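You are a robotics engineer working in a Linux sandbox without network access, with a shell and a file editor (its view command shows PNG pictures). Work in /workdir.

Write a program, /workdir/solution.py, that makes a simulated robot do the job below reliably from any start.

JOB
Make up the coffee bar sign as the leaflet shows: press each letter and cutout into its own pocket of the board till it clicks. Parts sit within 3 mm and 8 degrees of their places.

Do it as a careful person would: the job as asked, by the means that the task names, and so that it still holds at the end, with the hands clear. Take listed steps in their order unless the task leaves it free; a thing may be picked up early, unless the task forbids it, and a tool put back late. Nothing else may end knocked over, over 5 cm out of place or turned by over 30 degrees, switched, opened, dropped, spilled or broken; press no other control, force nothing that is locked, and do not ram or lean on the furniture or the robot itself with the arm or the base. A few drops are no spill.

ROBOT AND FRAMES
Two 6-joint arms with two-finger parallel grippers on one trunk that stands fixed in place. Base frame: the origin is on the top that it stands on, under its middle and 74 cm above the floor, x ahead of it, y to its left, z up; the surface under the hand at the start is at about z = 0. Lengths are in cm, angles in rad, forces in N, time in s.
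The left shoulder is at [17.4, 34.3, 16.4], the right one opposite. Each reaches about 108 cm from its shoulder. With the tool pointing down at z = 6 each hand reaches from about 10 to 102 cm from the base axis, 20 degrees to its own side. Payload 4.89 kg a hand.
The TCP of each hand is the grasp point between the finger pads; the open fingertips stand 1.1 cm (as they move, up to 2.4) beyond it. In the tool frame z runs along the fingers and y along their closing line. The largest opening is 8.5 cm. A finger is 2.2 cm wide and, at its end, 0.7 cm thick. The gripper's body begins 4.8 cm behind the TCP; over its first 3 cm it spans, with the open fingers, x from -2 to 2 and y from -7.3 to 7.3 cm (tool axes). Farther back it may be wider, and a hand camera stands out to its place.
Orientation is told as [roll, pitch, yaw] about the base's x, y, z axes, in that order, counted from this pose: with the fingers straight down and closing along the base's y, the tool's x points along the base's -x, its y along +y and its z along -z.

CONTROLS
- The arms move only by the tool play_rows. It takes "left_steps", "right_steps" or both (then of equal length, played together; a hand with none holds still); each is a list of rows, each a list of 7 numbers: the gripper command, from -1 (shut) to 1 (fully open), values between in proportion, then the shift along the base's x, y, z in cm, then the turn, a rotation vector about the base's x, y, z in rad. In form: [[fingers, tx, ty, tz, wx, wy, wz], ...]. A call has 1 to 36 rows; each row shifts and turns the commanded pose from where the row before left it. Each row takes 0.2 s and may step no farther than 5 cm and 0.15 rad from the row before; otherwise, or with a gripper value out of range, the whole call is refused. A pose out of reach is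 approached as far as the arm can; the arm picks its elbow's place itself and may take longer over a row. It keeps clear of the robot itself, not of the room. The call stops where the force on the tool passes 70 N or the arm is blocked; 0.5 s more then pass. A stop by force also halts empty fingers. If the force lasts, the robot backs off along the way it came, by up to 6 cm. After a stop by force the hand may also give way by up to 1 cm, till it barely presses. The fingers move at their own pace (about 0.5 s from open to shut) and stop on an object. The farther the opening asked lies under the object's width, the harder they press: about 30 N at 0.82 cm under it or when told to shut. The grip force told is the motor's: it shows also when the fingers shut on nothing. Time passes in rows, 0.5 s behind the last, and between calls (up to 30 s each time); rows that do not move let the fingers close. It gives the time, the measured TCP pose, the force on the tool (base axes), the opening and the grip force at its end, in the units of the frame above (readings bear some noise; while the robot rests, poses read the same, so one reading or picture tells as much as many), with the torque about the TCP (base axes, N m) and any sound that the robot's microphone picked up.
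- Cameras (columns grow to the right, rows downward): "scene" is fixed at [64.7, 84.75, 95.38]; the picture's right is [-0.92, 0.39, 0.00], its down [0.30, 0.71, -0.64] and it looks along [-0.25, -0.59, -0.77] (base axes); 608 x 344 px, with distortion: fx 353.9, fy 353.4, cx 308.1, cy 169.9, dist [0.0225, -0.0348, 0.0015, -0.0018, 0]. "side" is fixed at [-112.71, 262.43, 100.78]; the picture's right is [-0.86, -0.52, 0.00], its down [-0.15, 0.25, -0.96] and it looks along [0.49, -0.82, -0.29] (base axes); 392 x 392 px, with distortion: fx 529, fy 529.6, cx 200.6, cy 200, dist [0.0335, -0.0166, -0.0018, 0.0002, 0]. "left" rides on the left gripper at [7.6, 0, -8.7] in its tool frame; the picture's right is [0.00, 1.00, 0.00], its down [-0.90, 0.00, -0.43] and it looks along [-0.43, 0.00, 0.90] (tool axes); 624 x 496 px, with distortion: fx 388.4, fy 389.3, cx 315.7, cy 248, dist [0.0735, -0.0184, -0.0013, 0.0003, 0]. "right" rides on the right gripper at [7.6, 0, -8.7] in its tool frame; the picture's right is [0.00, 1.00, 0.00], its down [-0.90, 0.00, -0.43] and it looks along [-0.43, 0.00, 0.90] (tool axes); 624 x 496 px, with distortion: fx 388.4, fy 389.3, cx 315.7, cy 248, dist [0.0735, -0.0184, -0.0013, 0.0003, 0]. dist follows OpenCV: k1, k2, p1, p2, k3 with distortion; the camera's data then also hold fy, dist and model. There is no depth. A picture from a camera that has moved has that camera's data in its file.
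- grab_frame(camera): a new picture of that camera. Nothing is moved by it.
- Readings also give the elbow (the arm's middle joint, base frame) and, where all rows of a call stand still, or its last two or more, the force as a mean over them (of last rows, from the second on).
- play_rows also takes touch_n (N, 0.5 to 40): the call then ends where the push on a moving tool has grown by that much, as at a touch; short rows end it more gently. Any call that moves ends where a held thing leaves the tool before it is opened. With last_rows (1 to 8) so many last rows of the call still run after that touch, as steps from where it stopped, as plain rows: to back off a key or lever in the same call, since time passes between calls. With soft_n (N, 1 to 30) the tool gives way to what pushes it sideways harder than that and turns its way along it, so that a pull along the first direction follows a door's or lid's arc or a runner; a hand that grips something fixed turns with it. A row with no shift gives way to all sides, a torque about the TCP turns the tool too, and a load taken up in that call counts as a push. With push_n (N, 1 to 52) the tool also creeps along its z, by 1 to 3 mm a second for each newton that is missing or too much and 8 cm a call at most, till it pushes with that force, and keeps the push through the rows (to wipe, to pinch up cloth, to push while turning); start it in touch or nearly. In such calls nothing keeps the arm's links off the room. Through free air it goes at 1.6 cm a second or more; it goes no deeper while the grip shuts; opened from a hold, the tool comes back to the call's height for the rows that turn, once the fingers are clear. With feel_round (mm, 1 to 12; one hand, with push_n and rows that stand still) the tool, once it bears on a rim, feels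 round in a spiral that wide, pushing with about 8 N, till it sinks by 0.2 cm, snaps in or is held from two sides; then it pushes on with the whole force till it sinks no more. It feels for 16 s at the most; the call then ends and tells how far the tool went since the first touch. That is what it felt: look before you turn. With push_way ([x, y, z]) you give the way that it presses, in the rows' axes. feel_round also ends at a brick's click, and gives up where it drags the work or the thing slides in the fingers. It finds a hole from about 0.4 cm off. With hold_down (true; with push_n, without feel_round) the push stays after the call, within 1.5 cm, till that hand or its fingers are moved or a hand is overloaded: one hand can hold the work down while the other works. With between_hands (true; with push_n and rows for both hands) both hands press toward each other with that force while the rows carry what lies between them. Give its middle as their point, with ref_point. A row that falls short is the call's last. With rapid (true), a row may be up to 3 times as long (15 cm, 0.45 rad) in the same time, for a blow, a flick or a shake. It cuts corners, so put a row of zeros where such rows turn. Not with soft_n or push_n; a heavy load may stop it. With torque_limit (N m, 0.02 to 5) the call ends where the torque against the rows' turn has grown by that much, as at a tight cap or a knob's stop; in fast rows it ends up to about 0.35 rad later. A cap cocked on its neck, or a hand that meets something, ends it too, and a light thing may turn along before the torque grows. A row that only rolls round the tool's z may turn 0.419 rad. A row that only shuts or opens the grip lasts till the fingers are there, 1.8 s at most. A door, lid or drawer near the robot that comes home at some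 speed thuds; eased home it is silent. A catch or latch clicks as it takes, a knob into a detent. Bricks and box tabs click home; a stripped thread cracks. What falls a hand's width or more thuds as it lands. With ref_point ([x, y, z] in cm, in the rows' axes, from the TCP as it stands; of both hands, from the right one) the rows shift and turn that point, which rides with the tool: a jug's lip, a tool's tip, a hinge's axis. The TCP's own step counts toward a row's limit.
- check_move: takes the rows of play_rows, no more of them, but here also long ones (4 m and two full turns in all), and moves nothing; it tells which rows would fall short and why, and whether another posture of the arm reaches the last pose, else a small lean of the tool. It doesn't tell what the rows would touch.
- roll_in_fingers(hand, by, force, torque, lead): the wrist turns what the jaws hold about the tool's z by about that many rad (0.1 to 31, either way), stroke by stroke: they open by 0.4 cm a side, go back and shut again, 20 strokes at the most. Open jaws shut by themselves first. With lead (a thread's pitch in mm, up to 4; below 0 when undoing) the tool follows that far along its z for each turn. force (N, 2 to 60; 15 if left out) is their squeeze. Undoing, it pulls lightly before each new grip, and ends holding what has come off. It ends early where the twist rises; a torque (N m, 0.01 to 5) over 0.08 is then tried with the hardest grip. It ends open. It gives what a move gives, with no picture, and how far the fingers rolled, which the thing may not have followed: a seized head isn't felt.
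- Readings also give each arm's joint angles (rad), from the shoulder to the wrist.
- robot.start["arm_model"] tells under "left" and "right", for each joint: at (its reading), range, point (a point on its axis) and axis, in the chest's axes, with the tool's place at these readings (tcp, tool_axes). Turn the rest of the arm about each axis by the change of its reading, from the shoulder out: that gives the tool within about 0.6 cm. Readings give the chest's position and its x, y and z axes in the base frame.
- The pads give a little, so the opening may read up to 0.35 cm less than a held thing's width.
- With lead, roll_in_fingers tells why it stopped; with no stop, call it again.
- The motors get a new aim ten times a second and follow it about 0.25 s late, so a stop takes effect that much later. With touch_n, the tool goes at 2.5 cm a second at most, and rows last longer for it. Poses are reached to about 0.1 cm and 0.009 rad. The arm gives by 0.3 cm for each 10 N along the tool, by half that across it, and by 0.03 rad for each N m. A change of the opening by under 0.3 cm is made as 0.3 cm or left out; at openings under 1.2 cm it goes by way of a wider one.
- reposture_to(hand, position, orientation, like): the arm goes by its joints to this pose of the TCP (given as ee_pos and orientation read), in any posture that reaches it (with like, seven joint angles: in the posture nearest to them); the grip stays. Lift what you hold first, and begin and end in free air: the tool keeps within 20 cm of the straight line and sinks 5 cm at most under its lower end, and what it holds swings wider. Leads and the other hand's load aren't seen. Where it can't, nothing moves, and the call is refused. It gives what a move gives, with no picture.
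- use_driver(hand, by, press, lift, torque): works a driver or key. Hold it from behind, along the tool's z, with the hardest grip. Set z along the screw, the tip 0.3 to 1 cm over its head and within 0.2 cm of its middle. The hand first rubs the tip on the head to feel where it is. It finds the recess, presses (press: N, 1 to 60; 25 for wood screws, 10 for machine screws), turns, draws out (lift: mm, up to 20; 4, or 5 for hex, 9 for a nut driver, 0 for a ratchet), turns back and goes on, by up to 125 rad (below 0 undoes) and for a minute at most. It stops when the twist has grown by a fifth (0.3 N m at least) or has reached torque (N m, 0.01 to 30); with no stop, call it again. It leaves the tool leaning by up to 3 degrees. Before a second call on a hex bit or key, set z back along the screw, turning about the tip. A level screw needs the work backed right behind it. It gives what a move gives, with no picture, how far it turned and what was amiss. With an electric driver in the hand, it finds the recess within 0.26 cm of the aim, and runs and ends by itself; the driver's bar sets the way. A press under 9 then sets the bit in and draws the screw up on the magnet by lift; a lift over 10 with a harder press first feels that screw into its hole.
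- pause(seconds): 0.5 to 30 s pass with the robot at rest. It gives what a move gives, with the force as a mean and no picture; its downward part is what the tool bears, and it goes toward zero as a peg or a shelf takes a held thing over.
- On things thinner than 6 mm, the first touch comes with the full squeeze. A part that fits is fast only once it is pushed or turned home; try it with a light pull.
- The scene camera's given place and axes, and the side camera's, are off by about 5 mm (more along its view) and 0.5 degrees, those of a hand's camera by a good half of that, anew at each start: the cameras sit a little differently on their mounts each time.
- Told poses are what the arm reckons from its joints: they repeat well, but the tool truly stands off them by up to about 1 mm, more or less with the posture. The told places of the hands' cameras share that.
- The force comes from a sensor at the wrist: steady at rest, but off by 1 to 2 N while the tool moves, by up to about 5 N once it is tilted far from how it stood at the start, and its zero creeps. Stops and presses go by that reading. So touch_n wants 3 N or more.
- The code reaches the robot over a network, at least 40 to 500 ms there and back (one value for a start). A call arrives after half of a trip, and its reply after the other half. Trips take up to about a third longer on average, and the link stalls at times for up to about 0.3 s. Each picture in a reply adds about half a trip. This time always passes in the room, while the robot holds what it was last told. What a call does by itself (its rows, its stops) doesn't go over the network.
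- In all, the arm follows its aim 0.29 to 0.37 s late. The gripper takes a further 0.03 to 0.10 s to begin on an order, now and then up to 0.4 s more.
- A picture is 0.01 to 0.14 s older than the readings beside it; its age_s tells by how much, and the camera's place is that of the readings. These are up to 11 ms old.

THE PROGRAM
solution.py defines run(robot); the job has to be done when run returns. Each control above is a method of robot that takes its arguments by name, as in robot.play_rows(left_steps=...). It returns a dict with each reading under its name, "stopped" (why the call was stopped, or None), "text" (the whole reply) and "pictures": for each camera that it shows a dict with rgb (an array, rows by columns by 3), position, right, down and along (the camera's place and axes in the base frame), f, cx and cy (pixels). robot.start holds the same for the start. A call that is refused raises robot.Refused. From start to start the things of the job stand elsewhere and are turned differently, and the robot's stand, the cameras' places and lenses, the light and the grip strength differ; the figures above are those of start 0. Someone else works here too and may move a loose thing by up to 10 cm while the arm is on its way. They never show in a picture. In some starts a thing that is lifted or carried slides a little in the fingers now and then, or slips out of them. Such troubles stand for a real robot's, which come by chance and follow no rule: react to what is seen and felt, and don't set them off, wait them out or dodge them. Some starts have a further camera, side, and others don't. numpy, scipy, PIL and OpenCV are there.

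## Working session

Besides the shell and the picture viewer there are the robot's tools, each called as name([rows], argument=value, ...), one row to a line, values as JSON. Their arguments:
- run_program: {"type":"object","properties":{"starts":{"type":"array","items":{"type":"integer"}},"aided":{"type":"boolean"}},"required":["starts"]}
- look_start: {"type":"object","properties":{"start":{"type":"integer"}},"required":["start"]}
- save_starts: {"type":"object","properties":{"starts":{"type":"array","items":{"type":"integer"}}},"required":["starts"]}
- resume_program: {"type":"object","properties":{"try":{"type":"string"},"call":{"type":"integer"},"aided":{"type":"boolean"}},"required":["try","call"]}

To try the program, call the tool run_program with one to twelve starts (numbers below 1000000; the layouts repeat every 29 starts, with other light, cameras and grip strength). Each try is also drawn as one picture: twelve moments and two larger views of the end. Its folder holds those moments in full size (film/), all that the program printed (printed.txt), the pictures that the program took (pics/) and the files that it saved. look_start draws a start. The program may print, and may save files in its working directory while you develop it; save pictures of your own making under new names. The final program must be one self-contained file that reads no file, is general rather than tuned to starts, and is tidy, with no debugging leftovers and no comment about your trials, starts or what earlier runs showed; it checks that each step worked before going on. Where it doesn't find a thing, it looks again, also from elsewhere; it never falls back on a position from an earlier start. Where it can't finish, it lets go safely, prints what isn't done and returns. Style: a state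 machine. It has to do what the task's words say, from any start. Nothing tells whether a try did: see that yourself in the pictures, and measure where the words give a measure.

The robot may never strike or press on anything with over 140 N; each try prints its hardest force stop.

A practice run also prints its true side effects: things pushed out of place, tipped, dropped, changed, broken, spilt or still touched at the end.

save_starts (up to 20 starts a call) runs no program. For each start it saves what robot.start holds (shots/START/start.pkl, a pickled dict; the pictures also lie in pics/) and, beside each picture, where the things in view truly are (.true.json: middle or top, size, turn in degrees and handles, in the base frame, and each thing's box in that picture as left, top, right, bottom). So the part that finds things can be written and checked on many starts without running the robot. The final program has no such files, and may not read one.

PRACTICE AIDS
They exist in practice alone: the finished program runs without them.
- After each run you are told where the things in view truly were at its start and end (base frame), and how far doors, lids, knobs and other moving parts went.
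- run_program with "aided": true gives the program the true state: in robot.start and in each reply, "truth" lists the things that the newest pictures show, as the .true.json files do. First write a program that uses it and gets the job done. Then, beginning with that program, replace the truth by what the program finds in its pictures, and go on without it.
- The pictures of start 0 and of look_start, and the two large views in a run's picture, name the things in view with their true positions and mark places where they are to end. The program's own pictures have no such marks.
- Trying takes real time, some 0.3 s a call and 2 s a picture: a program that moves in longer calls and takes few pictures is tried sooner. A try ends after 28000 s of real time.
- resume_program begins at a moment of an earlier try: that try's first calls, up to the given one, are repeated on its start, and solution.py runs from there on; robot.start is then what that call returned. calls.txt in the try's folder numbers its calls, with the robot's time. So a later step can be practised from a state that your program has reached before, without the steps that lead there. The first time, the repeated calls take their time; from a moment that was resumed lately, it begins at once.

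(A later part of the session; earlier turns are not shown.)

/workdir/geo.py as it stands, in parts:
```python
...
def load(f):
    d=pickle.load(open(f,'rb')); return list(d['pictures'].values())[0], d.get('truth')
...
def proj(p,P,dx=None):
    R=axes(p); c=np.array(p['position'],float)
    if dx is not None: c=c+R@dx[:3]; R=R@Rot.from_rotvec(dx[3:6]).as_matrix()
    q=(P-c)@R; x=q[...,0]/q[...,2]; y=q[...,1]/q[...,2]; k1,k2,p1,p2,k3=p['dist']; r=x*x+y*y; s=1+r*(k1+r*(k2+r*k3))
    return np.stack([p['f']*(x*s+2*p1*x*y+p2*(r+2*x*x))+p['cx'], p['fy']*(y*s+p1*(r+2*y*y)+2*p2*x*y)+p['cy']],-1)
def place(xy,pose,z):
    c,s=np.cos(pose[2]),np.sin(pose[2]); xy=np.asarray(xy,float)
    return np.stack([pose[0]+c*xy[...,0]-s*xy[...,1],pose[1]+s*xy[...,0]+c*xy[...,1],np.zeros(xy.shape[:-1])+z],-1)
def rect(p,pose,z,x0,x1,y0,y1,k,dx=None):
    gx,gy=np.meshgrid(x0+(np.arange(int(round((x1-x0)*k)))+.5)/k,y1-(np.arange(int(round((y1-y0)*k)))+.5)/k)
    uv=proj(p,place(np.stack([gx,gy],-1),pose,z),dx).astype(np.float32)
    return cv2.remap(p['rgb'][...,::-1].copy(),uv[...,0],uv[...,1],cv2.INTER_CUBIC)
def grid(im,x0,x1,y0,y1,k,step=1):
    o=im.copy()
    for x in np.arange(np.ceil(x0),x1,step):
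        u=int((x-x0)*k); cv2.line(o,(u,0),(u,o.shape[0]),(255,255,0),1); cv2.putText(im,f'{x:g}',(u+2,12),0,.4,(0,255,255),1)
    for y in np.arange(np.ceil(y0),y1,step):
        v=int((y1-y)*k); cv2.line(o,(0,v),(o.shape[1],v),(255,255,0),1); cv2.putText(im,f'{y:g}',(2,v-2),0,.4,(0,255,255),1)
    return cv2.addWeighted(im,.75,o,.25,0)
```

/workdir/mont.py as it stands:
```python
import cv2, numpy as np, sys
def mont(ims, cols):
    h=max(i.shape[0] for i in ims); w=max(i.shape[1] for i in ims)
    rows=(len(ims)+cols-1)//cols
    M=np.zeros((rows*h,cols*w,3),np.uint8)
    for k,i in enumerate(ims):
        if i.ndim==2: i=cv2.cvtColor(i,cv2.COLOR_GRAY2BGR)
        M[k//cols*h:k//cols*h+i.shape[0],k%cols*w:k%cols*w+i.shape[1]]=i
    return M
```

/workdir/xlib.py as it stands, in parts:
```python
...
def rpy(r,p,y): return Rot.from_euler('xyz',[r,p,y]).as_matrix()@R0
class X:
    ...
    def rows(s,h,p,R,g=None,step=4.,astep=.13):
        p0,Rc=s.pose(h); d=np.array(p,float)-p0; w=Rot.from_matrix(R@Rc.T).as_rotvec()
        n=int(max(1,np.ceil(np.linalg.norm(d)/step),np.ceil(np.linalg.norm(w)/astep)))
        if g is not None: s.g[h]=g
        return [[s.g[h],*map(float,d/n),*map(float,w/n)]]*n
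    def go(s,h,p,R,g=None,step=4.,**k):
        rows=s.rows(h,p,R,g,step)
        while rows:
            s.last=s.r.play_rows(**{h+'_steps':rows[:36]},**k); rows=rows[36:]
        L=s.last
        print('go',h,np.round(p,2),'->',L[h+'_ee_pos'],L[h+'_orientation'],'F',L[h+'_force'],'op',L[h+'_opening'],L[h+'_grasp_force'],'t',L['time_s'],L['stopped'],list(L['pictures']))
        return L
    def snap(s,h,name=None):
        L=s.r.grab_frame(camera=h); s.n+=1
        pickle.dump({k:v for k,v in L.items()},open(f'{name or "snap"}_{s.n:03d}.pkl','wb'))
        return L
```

View /workdir/v/a.png

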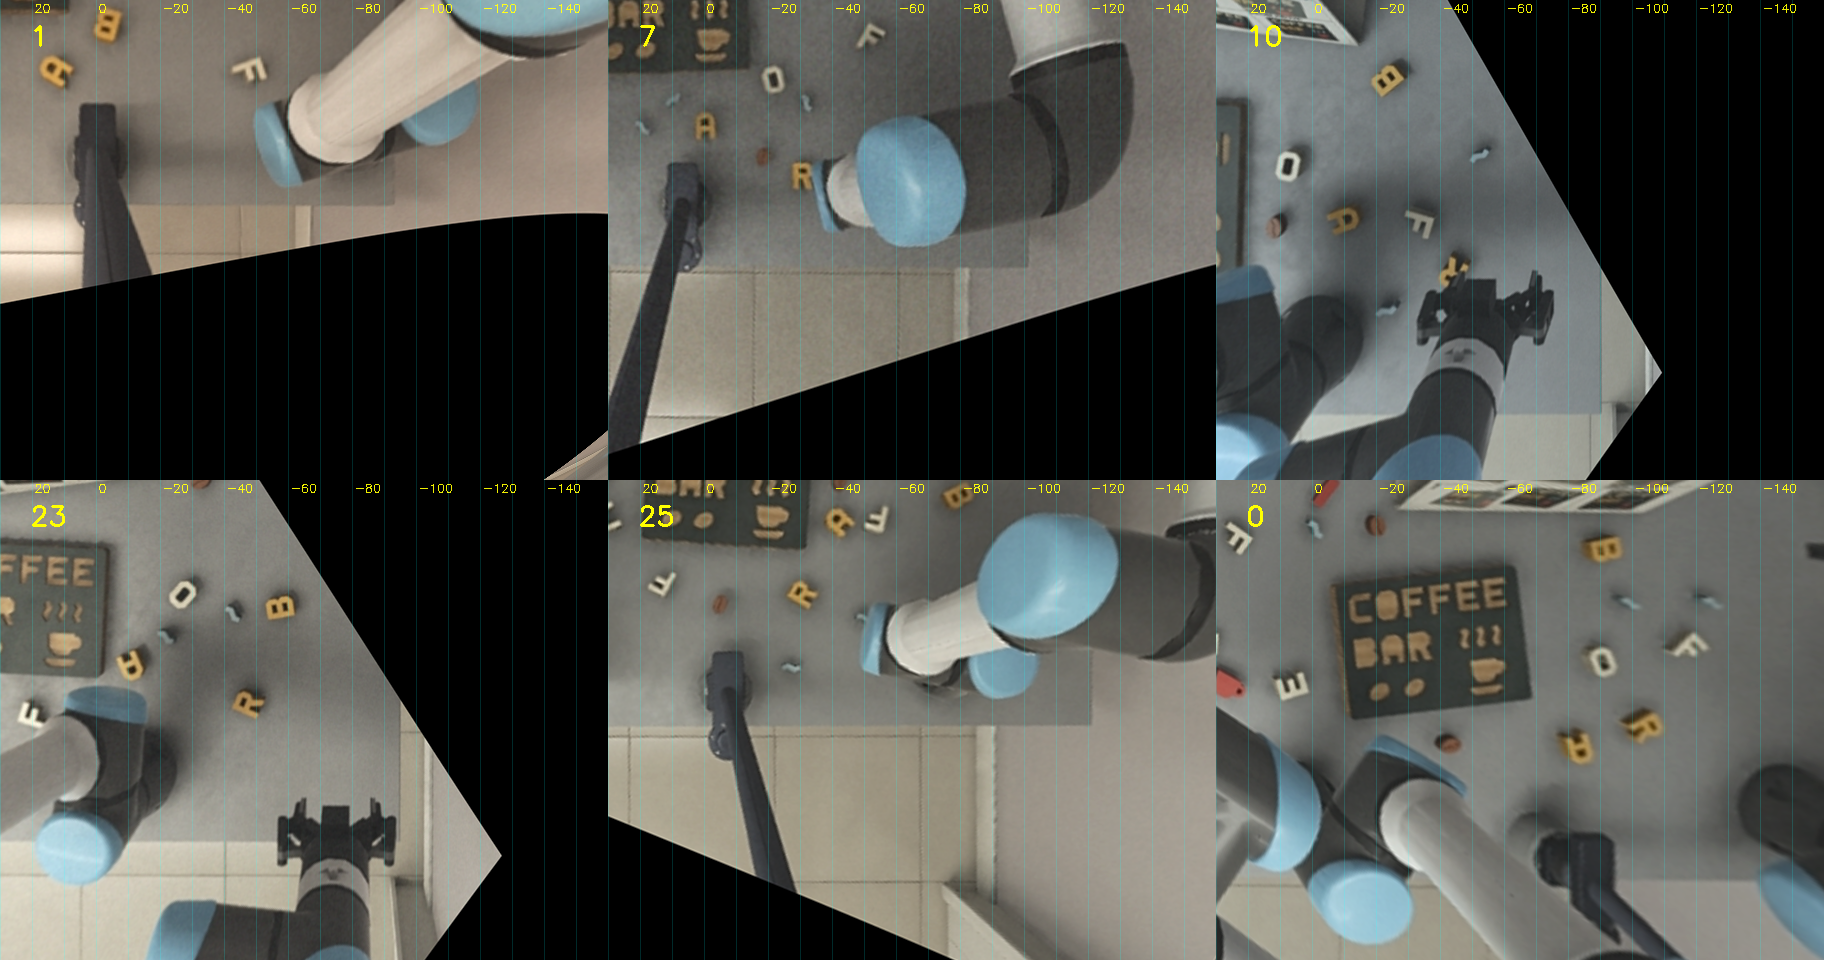

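```bash
cd /workdir; cat > shapes0.py <<'E'
import numpy as np
def mir(h): return h+[(x,-y) for x,y in h[::-1]]
S={}
S['C']=[[(-1.8,-1.5),(-.9,-2.4),(1.8,-2.4),(1.8,-1.42),(-.5,-1.42),(-.82,-1.1),(-.82,1.1),(-.5,1.42),(1.8,1.42),(1.8,2.4),(-.9,2.4),(-1.8,1.5)]]
S['O']=[[(-1.8,-1.5),(-.9,-2.4),(.9,-2.4),(1.8,-1.5),(1.8,1.5),(.9,2.4),(-.9,2.4),(-1.8,1.5)],[(-.82,-1.1),(-.82,1.1),(-.5,1.42),(.5,1.42),(.82,1.1),(.82,-1.1),(.5,-1.42),(-.5,-1.42)]]
S['F']=[[(-1.8,-2.4),(-.82,-2.4),(-.82,-.48),(1.2,-.48),(1.2,.48),(-.82,.48),(-.82,1.42),(1.8,1.42),(1.8,2.4),(-1.8,2.4)]]
S['E']=[[(-1.8,-2.4),(1.8,-2.4),(1.8,-1.42),(-.82,-1.42),(-.82,-.48),(1.2,-.48),(1.2,.48),(-.82,.48),(-.82,1.42),(1.8,1.42),(1.8,2.4),(-1.8,2.4)]]
S['B']=[[(-1.8,-2.4),(1.,-2.4),(1.8,-1.6),(1.8,-.55),(1.3,.05),(1.7,.6),(1.7,1.7),(1.,2.4),(-1.8,2.4)],[(-.82,-1.44),(-.82,-.48),(.75,-.48),(.75,-1.44)],[(-.82,.48),(-.82,1.44),(.75,1.44),(.75,.48)]]
S['A']=[[(-1.8,-2.4),(-.82,-2.4),(-.82,-1.),(.82,-1.),(.82,-2.4),(1.8,-2.4),(1.8,1.4),(.8,2.4),(-.8,2.4),(-1.8,1.4)],[(-.82,0),(-.82,1.05),(-.42,1.44),(.42,1.44),(.82,1.05),(.82,0)]]
S['R']=[[(-1.8,-2.4),(-.82,-2.4),(-.82,-.5),(-.08,-.5),(.72,-2.4),(1.76,-2.4),(.98,-.42),(1.8,.3),(1.8,1.6),(1.,2.4),(-1.8,2.4)],[(-.82,.48),(-.82,1.44),(.85,1.44),(.85,.48)]]
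S['cup']=[[(-2.9,1.9),(-2.75,-.4),(-2.25,-1.4),(-1.5,-1.9),(.3,-1.9),(.95,-1.45),(1.25,-.8),(2.3,-.7),(2.9,-.1),(2.9,.85),(2.4,1.4),(1.66,1.4),(1.68,1.9)],[(1.55,-.15),(1.55,.8),(2.1,.8),(2.35,.55),(2.35,.15),(2.1,-.15)]]
S['saucer']=[[(-2.8,.6),(-2.55,-.05),(-1.8,-.6),(1.8,-.6),(2.55,-.05),(2.8,.6)]]
S['steam']=[[(-.78,-.72),(-.17,-1.8),(.55,-1.38),(.18,-.7),(.78,.72),(.17,1.8),(-.55,1.38),(-.18,.7)]]
t=np.arange(16)*np.pi/8; a=np.radians(30); e=np.stack([1.8*np.cos(t),1.25*np.sin(t)],1)@np.array([[np.cos(a),np.sin(a)],[-np.sin(a),np.cos(a)]])
S['bean']=[[tuple(v) for v in e]]
P=[('C',-11.5,7),('O',-6.9,7),('F',-2.3,7),('F',2.3,7),('E',6.9,7),('E',11.5,7),('B',-11.5,-.5),('A',-6.9,-.5),('R',-2.3,-.5),('cup',8.8,-5.85),('saucer',8.2,-9.15),('steam',5.5,-.1),('steam',8.2,-.1),('steam',10.9,-.1),('bean',-10,-7.35),('bean',-4,-7.35)]
E
cat > ba.py <<'E'
from geo import *
from shapes0 import *
from scipy.optimize import least_squares
from scipy.ndimage import map_coordinates, gaussian_filter1d
import sys
ims=[load(f'runs/003_start3/snap_{i:03d}.pkl')[0] for i in (1,9,10,11,12,13,14,15,16)]
def samples(poly,step=.2,m=.15):
    poly=np.array(poly); o=[]
    for k,(a,b) in enumerate(zip(poly,np.roll(poly,-1,0))):
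        L=np.linalg.norm(b-a); n=max(1,int((L-2*m)/step)); d=(b-a)/L
        for s in (np.linspace(m,L-m,n) if n>1 else [L/2]): o.append([*(a+d*s),d[1],-d[0],k])
    return np.array(o)
SS=[samples(S[n][0]) for n,_,_ in P]+[samples([(-14.5,-11.5),(14.5,-11.5),(15.5,-10.5),(15.5,10.5),(14.5,11.5),(-14.5,11.5),(-15.5,10.5),(-15.5,-10.5)],.5,.3)]
SS[-1]=SS[-1][SS[-1][:,4]%2==0]
idx=np.concatenate([[i]*len(s) for i,s in enumerate(SS)]); A=np.concatenate(SS)
c0=np.array([p[1:] for p in P]+[(0,0)],float)
NI=len(ims)
def unpack(x): return x[:6],x[6:9],x[9:41].reshape(16,2),x[41],x[42:].reshape(NI,6)
def pts(x,extra=0):
    dx,b,dc,cl,di=unpack(x); c=c0+np.vstack([dc,[0,0]])
    return place(A[:,:2]+c[idx]+A[:,2:4]*((idx<16)*cl+extra)[:,None],np.array([36,0,-np.pi/2])+b,1.8)
x=np.zeros(42+6*NI); x[41]=.07
def fingermask(p):
    m=np.zeros((496,624),np.uint8); cv2.fillPoly(m,[np.array([(100,305),(200,305),(200,380),(165,496),(0,496),(0,420)]),np.array([(435,305),(530,305),(624,400),(624,496),(470,496),(435,380)])],1); return m
for it,W in enumerate((9,6,4,3,3,3)):
    obs=[]
    for i,p in enumerate(ims):
        dx,b,dc,cl,di=unpack(x)
        uv=proj(p,pts(x),dx+di[i]); n=proj(p,pts(x,.01),dx+di[i])-uv
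        tt=pts(x); tn=(pts(x,.01)-tt)[:,[1,0,2]]*[-1,1,1]; tg=proj(p,tt+tn,dx+di[i])-uv; nn=tg[:,::-1]*[1,-1]; nn*=np.sign((nn*n).sum(1))[:,None]; n=nn/np.linalg.norm(nn,axis=1)[:,None]
        rgb=p['rgb'].astype(float); ts=np.arange(-W-2,W+2.01,.25)
        q=uv[:,None]+n[:,None]*ts[None,:,None]
        pr=np.stack([map_coordinates(rgb[...,c],[q[...,1],q[...,0]],order=1) for c in range(3)],-1)
        f=np.where((idx<16)[:,None],pr[...,0]-.5*pr[...,1]-.5*pr[...,2],-pr.mean(-1))
        g=-gaussian_filter1d(f,3,axis=1,order=1)*4; g[:,:8]=0; g[:,-8:]=0
        k=g.argmax(1); r=np.arange(len(k)); ok=(g[r,k]>3)&(k>8)&(k<len(ts)-9)&(uv[:,0]>8)&(uv[:,0]<615)&(uv[:,1]>8)&(uv[:,1]<488)
        ok[ok]&=fingermask(p)[uv[ok,1].astype(int),uv[ok,0].astype(int)]==0
        k=np.clip(k,1,len(ts)-2); s=ts[k]+.25*.5*(g[r,k-1]-g[r,k+1])/(g[r,k-1]-2*g[r,k]+g[r,k+1]-1e-9)
        obs.append((ok,uv+n*s[:,None],n))
    def res(x):
        dx,b,dc,cl,di=unpack(x); Pw=pts(x)
        return np.concatenate([((proj(p,Pw[ok],dx+di[i])-e[ok])*n[ok]).sum(1) for i,(p,(ok,e,n)) in enumerate(zip(ims,obs))]+[dx[:3]/.3,dx[3:]/.006,(di[:,:3]/.02).ravel(),(di[:,3:]/.0007).ravel(),dc.ravel()/(.3 if it>1 else .01),b/[.05,.05,.01]])
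    r=least_squares(res,x,loss='soft_l1',f_scale=.5,x_scale='jac',max_nfev=15); x=r.x
    print(it,np.median(np.abs(r.fun)),len(r.fun))
dx,b,dc,cl,di=unpack(x); np.set_printoptions(precision=3,suppress=True,linewidth=150)
print('dx',dx,'b',b,'cl',cl); print(di*[1,1,1,100,100,100]); print(c0[:16]+dc)
# residual per edge in cm
Pw=pts(x); R=[]
for i,(p,(ok,e,n)) in enumerate(zip(ims,obs)):
    uv=proj(p,Pw,dx+di[i]); sc=((proj(p,pts(x,.01),dx+di[i])-uv)*n).sum(1)/.01
    R.append(np.where(ok,((e-uv)*n).sum(1)/sc,np.nan))
R=np.array(R)
import warnings; warnings.simplefilter('ignore')
for j,(nm,_,_) in enumerate(P+[('rim',0,0)]):
    print(nm,np.array([np.nanmedian(R[:,(idx==j)&(A[:,4]==k)]) for k in np.unique(A[idx==j,4])]))
pickle.dump((x,dx,b,di),open('ba.pkl','wb'))
K=110; out=[]
from mont import mont
for (x0,x1,y0,y1),ii in (((-13,-1,-10,-4.5),(6,7)),((3.5,13.5,-10.5,-3),(7,8)),((3.5,13.5,-2.7,2.5),(3,4,8))):
    im=np.mean([rect(ims[i],np.array([36,0,-np.pi/2])+b,1.8,x0,x1,y0,y1,K*.8,dx+di[i]) for i in ii],0); im=np.clip(im*1.5,0,255).astype(np.uint8)
    for j,(nm,_,_) in enumerate(P):
        q=(np.array(S[nm][0])+c0[j]+dc[j]-[x0,y1])*[1,-1]*K*.8-.5; cv2.polylines(im,[(q*16).astype(np.int32)],True,(255,255,0),1,cv2.LINE_AA,4)
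    out.append(grid(im,x0,x1,y0,y1,K*.8))
cv2.imwrite('v/a.png',mont(out,2))
E
python3 ba.py
```

```text
0 0.2420187455747564 6478
1 0.23167551331133843 7015
2 0.21522441197956504 7000
3 0.21563268921454817 6994
4 0.21555365897877005 6994
5 0.21565328677648496 6993
dx [ 0.196  0.094 -0.422  0.004 -0.001  0.001] b [-0.001 -0.004 -0.   ] cl 0.08972887141606334
[[ 0.     0.003 -0.039 -0.003  0.017  0.014]
 [ 0.003  0.002 -0.04  -0.04   0.05   0.036]
 [ 0.023 -0.031 -0.003  0.035  0.055 -0.002]
 [-0.004  0.004  0.011 -0.014 -0.056  0.012]
 [ 0.006  0.001  0.006 -0.009 -0.013 -0.004]
 [-0.015  0.002  0.005  0.012 -0.012  0.012]
 [-0.002  0.005 -0.037 -0.013  0.013 -0.008]
 [ 0.005 -0.032  0.018  0.018 -0.003 -0.06 ]
 [-0.01   0.002  0.006  0.016 -0.062 -0.02 ]]
[[-11.498   7.21 ]
 [ -6.894   7.207]
 [ -2.28    7.201]
 [  2.32    7.201]
 [  6.922   7.205]
 [ 11.519   7.212]
 [-11.501  -0.402]
 [ -6.895  -0.4  ]
 [ -2.286  -0.401]
 [  8.834  -5.793]
 [  8.208  -9.103]
 [  5.509   0.   ]
 [  8.208   0.001]
 [ 10.91    0.002]
 [-10.012  -7.312]
 [ -4.003  -7.311]]
C [-0.006 -0.003 -0.01   0.007 -0.001 -0.007  0.018  0.016 -0.012 -0.001  0.014 -0.025]
O [ 0.001 -0.007  0.001 -0.012  0.    -0.011 -0.001 -0.018]
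F [-0.017  0.001  0.011 -0.02   0.015  0.008  0.004 -0.007 -0.002 -0.001]
F [-0.011  0.001  0.013 -0.01   0.014  0.011  0.006 -0.01  -0.    -0.002]
E [-0.012 -0.007  0.002  0.005  0.013 -0.007  0.01  -0.011  0.005 -0.008 -0.006 -0.001]
E [-0.002 -0.006  0.001  0.01   0.017 -0.004  0.015  0.008  0.011 -0.002  0.002 -0.   ]
B [-0.003 -0.004 -0.022  0.023 -0.03  -0.006 -0.006 -0.006 -0.005]
A [-0.013  0.012 -0.011  0.011 -0.004 -0.01  -0.009 -0.015 -0.01  -0.011]
R [ 0.     0.008 -0.007  0.016 -0.007  0.018 -0.013 -0.012 -0.01  -0.009  0.001]
cup [-0.003 -0.023 -0.001 -0.043 -0.022  0.006 -0.008 -0.018 -0.026 -0.005 -0.009  0.002 -0.014]
saucer [-0.004 -0.02  -0.02  -0.023 -0.007 -0.008]
steam [0.018 0.01  0.032 0.004 0.017 0.012 0.031 0.009]
steam [ 0.019  0.015  0.026 -0.     0.023  0.013  0.023  0.005]
steam [0.023 0.011 0.028 0.007 0.02  0.015 0.023 0.007]
bean [-0.018 -0.007 -0.016  0.009 -0.004  0.007 -0.037 -0.019 -0.018 -0.01  -0.018  0.012  0.016  0.    -0.011 -0.019]
bean [-0.007  0.002  0.002  0.013  0.012 -0.014 -0.004 -0.017  0.002 -0.006  0.008  0.001  0.003  0.008 -0.008 -0.011]
rim [ 0.014  0.005 -0.001  0.007]
```

View /workdir/v/a.png

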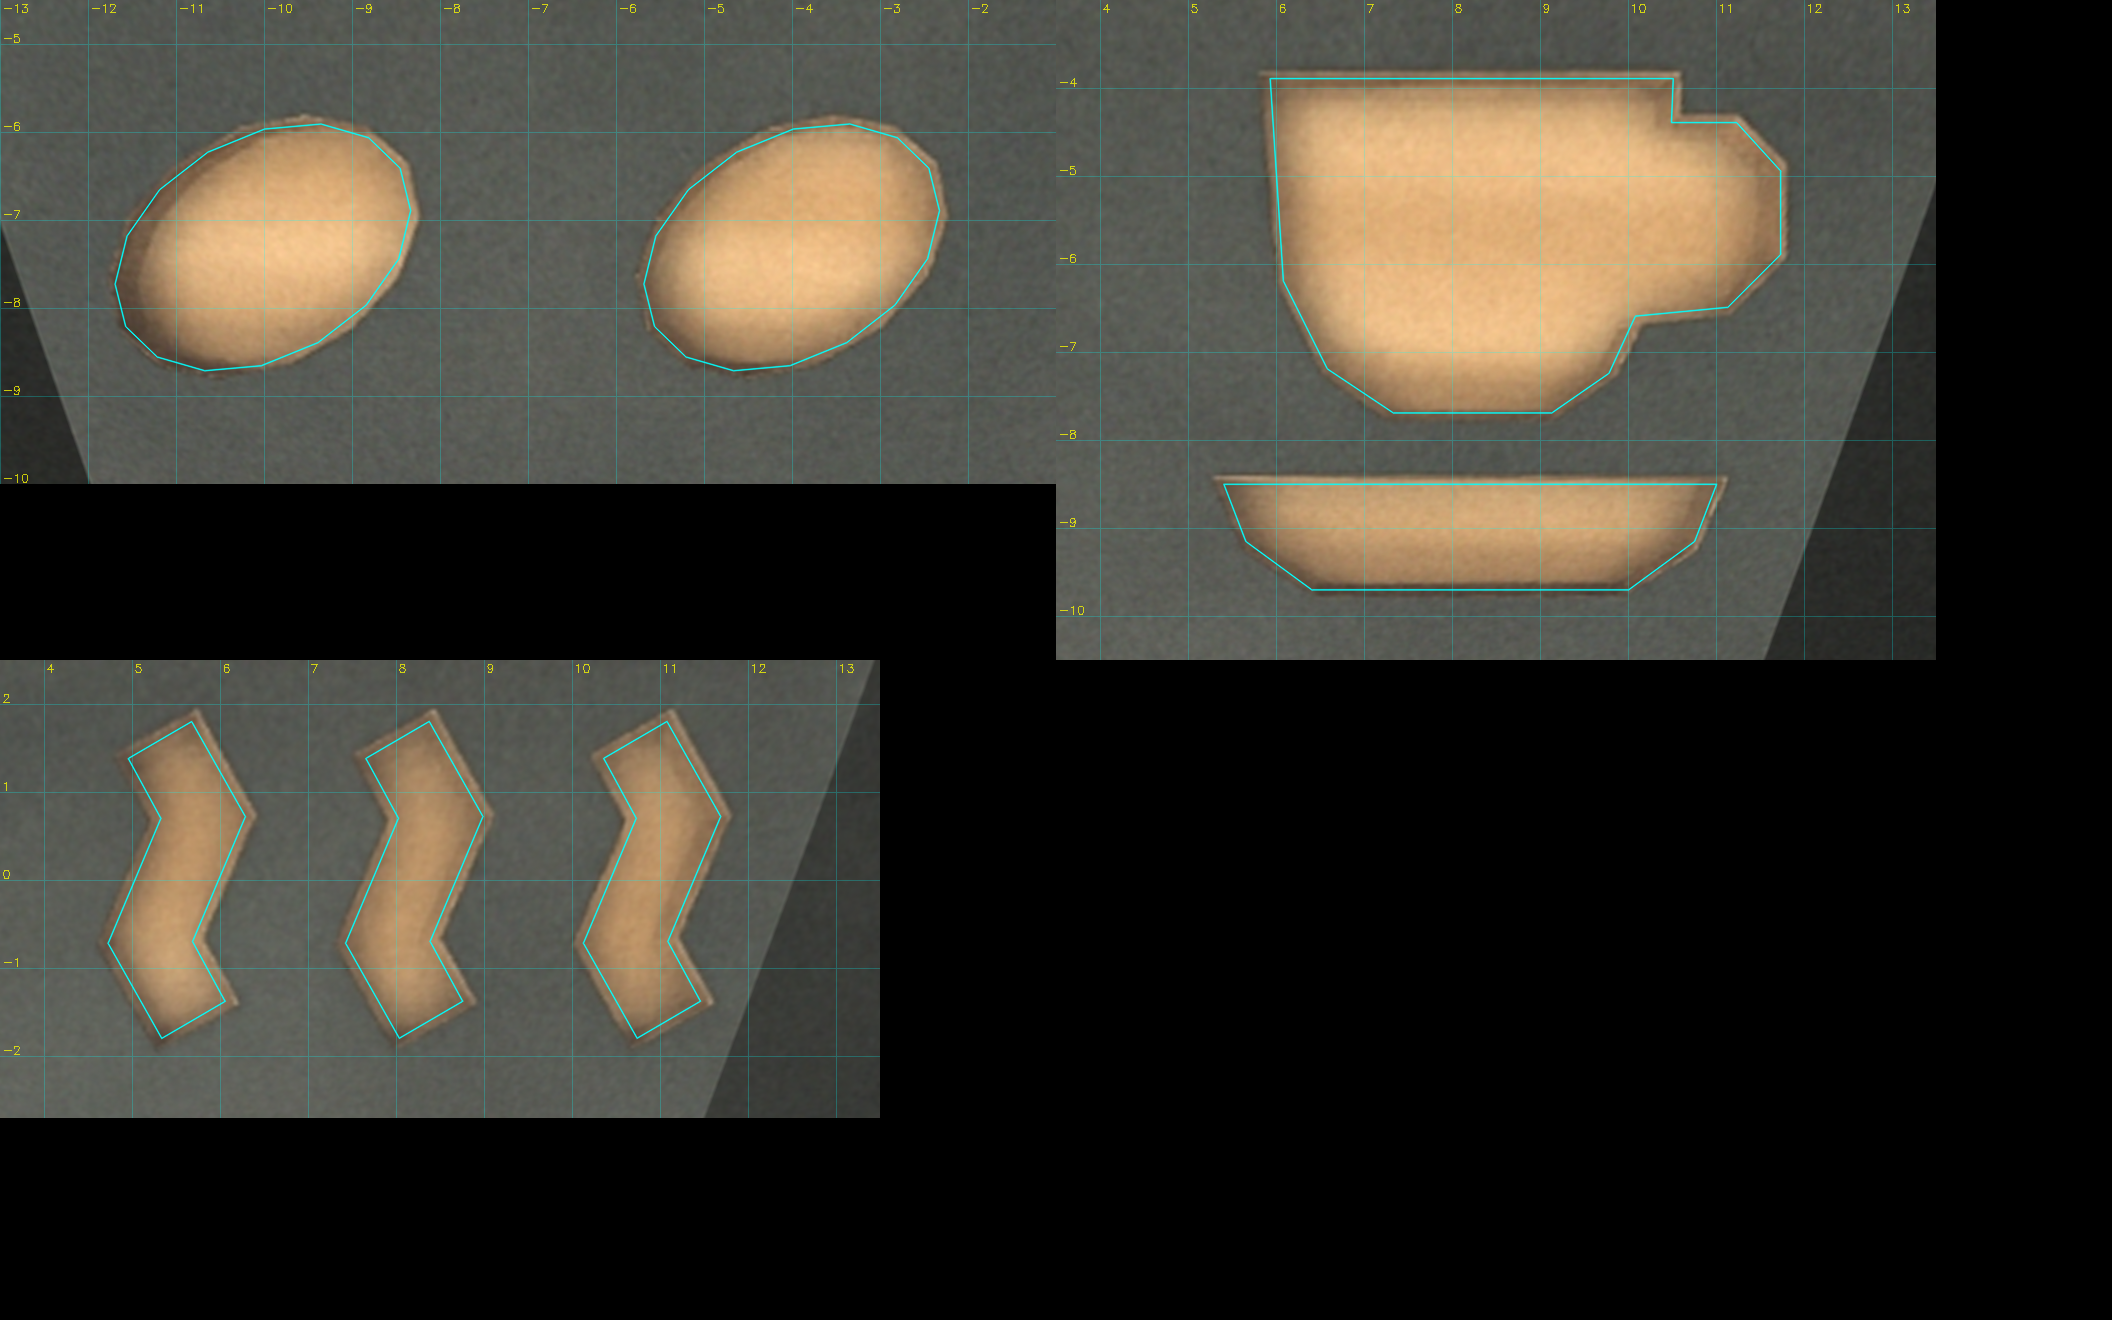

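```bash
cd /workdir; cat xlib.py > solution.py; cat >> solution.py <<'E'
def brief(L,h,tag=''):
    extra=[l for l in L['text'].split('\n') if not l.startswith(('left_','right_','chest','time_s','left joints','right joints'))]
    print(tag,L['time_s'],L[h+'_ee_pos'],L[h+'_orientation'],'F',L[h+'_force'],'T',L[h+'_ft_torque'],'op',L[h+'_opening'],L[h+'_grasp_force'],L['stopped'],extra,[k for k in L if k not in ('stopped','text','truth','pictures') and not k.startswith(('left','right','chest','time'))])
def run(robot):
    x=X(robot); h='right'
    def P(rows,tag='',**k):
        x.last=robot.play_rows(right_steps=rows,**k); brief(x.last,h,tag); return x.last
    x.go('left',[45,50,34],rpy(0,0,0))
    x.go(h,[48,-42,10],rpy(0,0,0))
    for w in (8.5,6,4.8,3,1.6,0):
        g=w/4.25-1
        x.go(h,[48,-42,3.2],rpy(0,0,0),g); x.snap(h,'fing')
        P([[g,0,0,-.1,0,0,0]]*25,f'touch {w}',touch_n=3)
        x.go(h,[48,-42,5],rpy(0,0,0))
    x.go(h,[45.5,-25.8,6],rpy(0,0,np.radians(-68)),.5)
    for i in range(3): P([[.5,0,0,0,0,0,0]],'still')
    for d in (.02,.02,.02,.05,.05,-.05,-.05,-.1,.1,-.06): P([[.5,d,0,0,0,0,d/10]],f'd {d}')
    for i in range(3): x.go(h,[45.5,-25.8,6],rpy(0,0,np.radians(-68)),.5)
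    x.go(h,[45.5,-25.8,3.1],rpy(0,0,np.radians(-68)),.4); x.snap(h,'pre')
    P([[-1,0,0,0,0,0,0]],'close'); x.g[h]=-1; x.snap(h,'held')
    x.go(h,[45.5,-25.8,7],rpy(0,0,np.radians(-68))); x.snap(h,'held')
    R=rpy(0,0,-np.pi/2)
    x.go(h,[35.6,11.5,7],R); x.snap(h,'hover')
    x.go(h,[35.6,11.5,5.3],R); x.go(h,[35.6,11.5,5.3],R); x.snap(h,'hover')
    P([[-1,0,0,-.1,0,0,0]]*14,'down',touch_n=4); x.snap(h,'in')
    for i in range(8):
        L=P([[-1,0,0,-.15,0,0,0]],'press')
        print([t for t in L['truth'] if ' b ' in t['name'] or 'board' in t['name']])
        if abs(L['right_force'][2])>35: break
    x.snap(h,'in')
    P([[.4,0,0,0,0,0,0]],'open'); x.g[h]=.4
    x.go(h,[35.6,11.5,9],R); x.snap(h,'done')
    x.go(h,[30,0,25],rpy(0,0,0))
    for p,o in (([28,-10,20],(0,.9,0)),([28,-10,20],(0,1.3,0)),([28,-10,20],(0,1.3,-.6))):
        print(robot.check_move(right_steps=x.rows(h,p,rpy(*o))[:36]))
        x.go(h,p,rpy(*o)); x.snap(h,'pole')
    x.go(h,[35,-10,25],rpy(0,0,0))
    print(robot.check_move(right_steps=[[1,-25,0,-10,0,0,0],[1,-10,10,0,0,0,0],[1,0,-30,0,0,0,0]]))
    print(robot.check_move(right_steps=[[1,10,60,9,0,0,0]]))
    print(robot.check_move(right_steps=[[1,0,0,0,0,0,3],[1,0,0,0,0,0,2]]))
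    x.go('left',[38,22,25],rpy(0,0,0))
    x.go(h,[40,-12,25],rpy(0,-.9,np.pi/2)); x.snap(h,'grip')
    x.go('left',[38,22,25],rpy(0,0,np.pi/2)); x.snap(h,'grip')
    x.go('left',[38,22,25],rpy(0,0,np.pi/2),-1); x.snap(h,'grip')
E
```

```text
(no output)
```

run_program(starts=[3], aided=true)

```text
start 3: the program ran to its end; ended at 112 s after 89 calls; force stops 0; side effects: none; picture: runs/005_start3/film.png
truly, at the start (base frame, cm): sign board middle [36.0, 0.0, 0.9], turned -90.0 degrees; cream c letter middle [10.4, 28.9, 1.0], turned -94.0 degrees; cream o letter middle [36.1, -26.3, 1.0], turned 112.0 degrees; cream f letter middle [23.1, -30.5, 1.0], turned -159.0 degrees; cream f letter middle [45.4, 40.4, 1.0], turned 59.0 degrees; cream e letter middle [21.6, 43.8, 1.0], turned 20.0 degrees; cream e letter middle [13.3, 4.9, 1.0], turned -51.0 degrees; yellow b letter middle [45.5, -25.8, 1.0], turned -68.0 degrees; yellow a letter middle [17.0, -22.4, 1.0], turned 28.0 degrees; yellow r letter middle [57.0, -30.5, 1.0], turned 7.0 degrees; cup cutout middle [36.2, 48.5, 1.0], turned 51.0 degrees; saucer cutout middle [6.9, 16.4, 0.6], turned 35.0 degrees; steam cutout middle [25.6, -22.3, 1.0], turned 157.0 degrees; steam cutout middle [31.2, -38.5, 1.0], turned 139.0 degrees; steam cutout middle [34.2, 38.2, 1.0], turned -47.0 degrees; bean cutout middle [41.5, 19.9, 1.0], turned 101.0 degrees
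truly, at the end (base frame, cm): sign board middle [36.1, -0.1, 0.9], turned -90.0 degrees; cream c letter middle [10.4, 28.9, 1.0], turned -94.0 degrees; cream o letter middle [36.1, -26.3, 1.0], turned 112.0 degrees; cream f letter middle [23.1, -30.5, 1.0], turned -159.0 degrees; cream f letter middle [45.4, 40.4, 1.0], turned 59.0 degrees; cream e letter middle [21.6, 43.8, 1.0], turned 20.0 degrees; cream e letter middle [13.3, 4.9, 1.0], turned -51.0 degrees; yellow b letter middle [45.3, -32.8, 1.0], turned -68.0 degrees; yellow a letter middle [17.0, -22.4, 1.0], turned 28.0 degrees; yellow r letter middle [57.0, -30.5, 1.0], turned 7.0 degrees; cup cutout middle [36.2, 48.5, 1.0], turned 51.0 degrees; saucer cutout middle [6.9, 16.4, 0.6], turned 35.0 degrees; steam cutout middle [25.6, -22.3, 1.0], turned 157.0 degrees; steam cutout middle [31.2, -38.5, 1.0], turned 139.0 degrees; steam cutout middle [34.2, 38.2, 1.0], turned -47.0 degrees; bean cutout middle [41.5, 19.9, 1.0], turned 101.0 degrees
': -90.0, 'tilt': 0, 'foot_top_z': [0.0, 1.8]}, {'name': 'cream c letter', 'centre': [10.4, 28.9, 1.0], 'size': [3.6, 4.8, 1.9], 'yaw': -94.0, 'tilt': 0, 'foot_top_z': [0.0, 1.9]}, {'name': 'cream o letter', 'centre': [36.1, -26.3, 1.0], 'size': [3.6, 4.8, 1.9], 'yaw': 112.0, 'tilt': 0, 'foot_top_z': [0.0, 1.9]}, {'name': 'cream f letter', 'centre': [23.1, -30.5, 1.0], 'size': [3.6, 4.8, 1.9], 'yaw': -159.0, 'tilt': 0, 'foot_top_z': [0.0, 1.9]}, {'name': 'cream f letter', 'centre': [45.4, 40.4, 1.0], 'size': [3.6, 4.8, 1.9], 'yaw': 59.0, 'tilt': 0, 'foot_top_z': [0.0, 1.9]}, {'name': 'cream e letter', 'centre': [21.6, 43.8, 1.0], 'size': [3.6, 4.8, 1.9], 'yaw': 20.0, 'tilt': 0, 'foot_top_z': [0.0, 1.9]}, {'name': 'cream e letter', 'centre': [13.3, 4.9, 1.0], 'size':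 [3.6, 4.8, 1.9], 'yaw': -51.0, 'tilt': 0, 'foot_top_z': [0.0, 1.9]}, {'name': 'yellow b letter', 'centre': [45.3, -32.8, 1.0], 'size': [3.6, 4.8, 1.9], 'yaw': -68.0, 'tilt': 0, 'foot_top_z': [0.0, 1.9]}, {'name': 'yellow a letter', 'centre': [17.0, -22.4, 1.0], 'size': [3.6, 4.8, 1.9], 'yaw': 28.0, 'tilt': 0, 'foot_top_z': [0.0, 1.9]}, {'name': 'yellow r letter', 'centre': [57.0, -30.5, 1.0], 'size': [3.6, 4.8, 1.9], 'yaw': 7.0, 'tilt': 0, 'foot_top_z': [0.0, 1.9]}, {'name': 'cup cutout', 'centre': [36.2, 48.5, 1.0], 'size': [5.8, 3.8, 1.9], 'yaw': 51.0, 'tilt': 0, 'foot_top_z': [0.0, 1.9]}, {'name': 'saucer cutout', 'centre': [6.9, 16.4, 0.6], 'size': [5.6, 1.2, 1.9], 'yaw': 35.0, 'tilt': 90, 'foot_top_z': [0.0, 1.2]}, {'name': 'steam cutout', 'centre': [25.6, -22.3, 1.0], 'size': [1.6, 3.6, 1.9], 'yaw': 157.0, 'tilt': 0, 'foot_top_z': [0.0, 1.9]}, {'name': 'steam cutout', 'centre': [31.2, -38.5, 1.0], 'size': [1.6, 3.6, 1.9], 'yaw': 139.0, 'tilt': 0, 'foot_top_z': [0.0, 1.9]}, {'name': 'steam cutout', 'centre': [34.2, 38.2, 1.0], 'size': [1.6, 3.6, 1.9], 'yaw': -47.0, 'tilt': 0, 'foot_top_z': [0.0, 1.9]}, {'name': 'bean cutout', 'centre': [41.5, 19.9, 1.0], 'size': [3.4, 2.8, 1.9], 'yaw': 101.0, 'tilt': 0, 'foot_top_z': [0.0, 1.9]}], 'pictures': {}}
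go left [38 22 25] -> [37.89, 22.01, 25.0] [0.004, 0.0, 0.002] F [0.4, -0.7, 0.1] op 8.51 0.1 t 103.0 None []
go right [ 40 -12  25] -> [39.94, -11.97, 24.99] [-0.016, -0.903, 1.582] F [-1.7, 2.7, 1.6] op 5.96 0.0 t 106.6 None []
go left [38 22 25] -> [38.09, 22.01, 24.96] [0.002, 0.0, 1.573] F [0.0, 0.2, 0.1] op 8.51 0.1 t 110.2 None []
go left [38 22 25] -> [38.01, 22.01, 25.06] [0.002, 0.0, 1.573] F [0.8, -0.2, 0.5] op 0.0 21.2 t 111.5 None []
```

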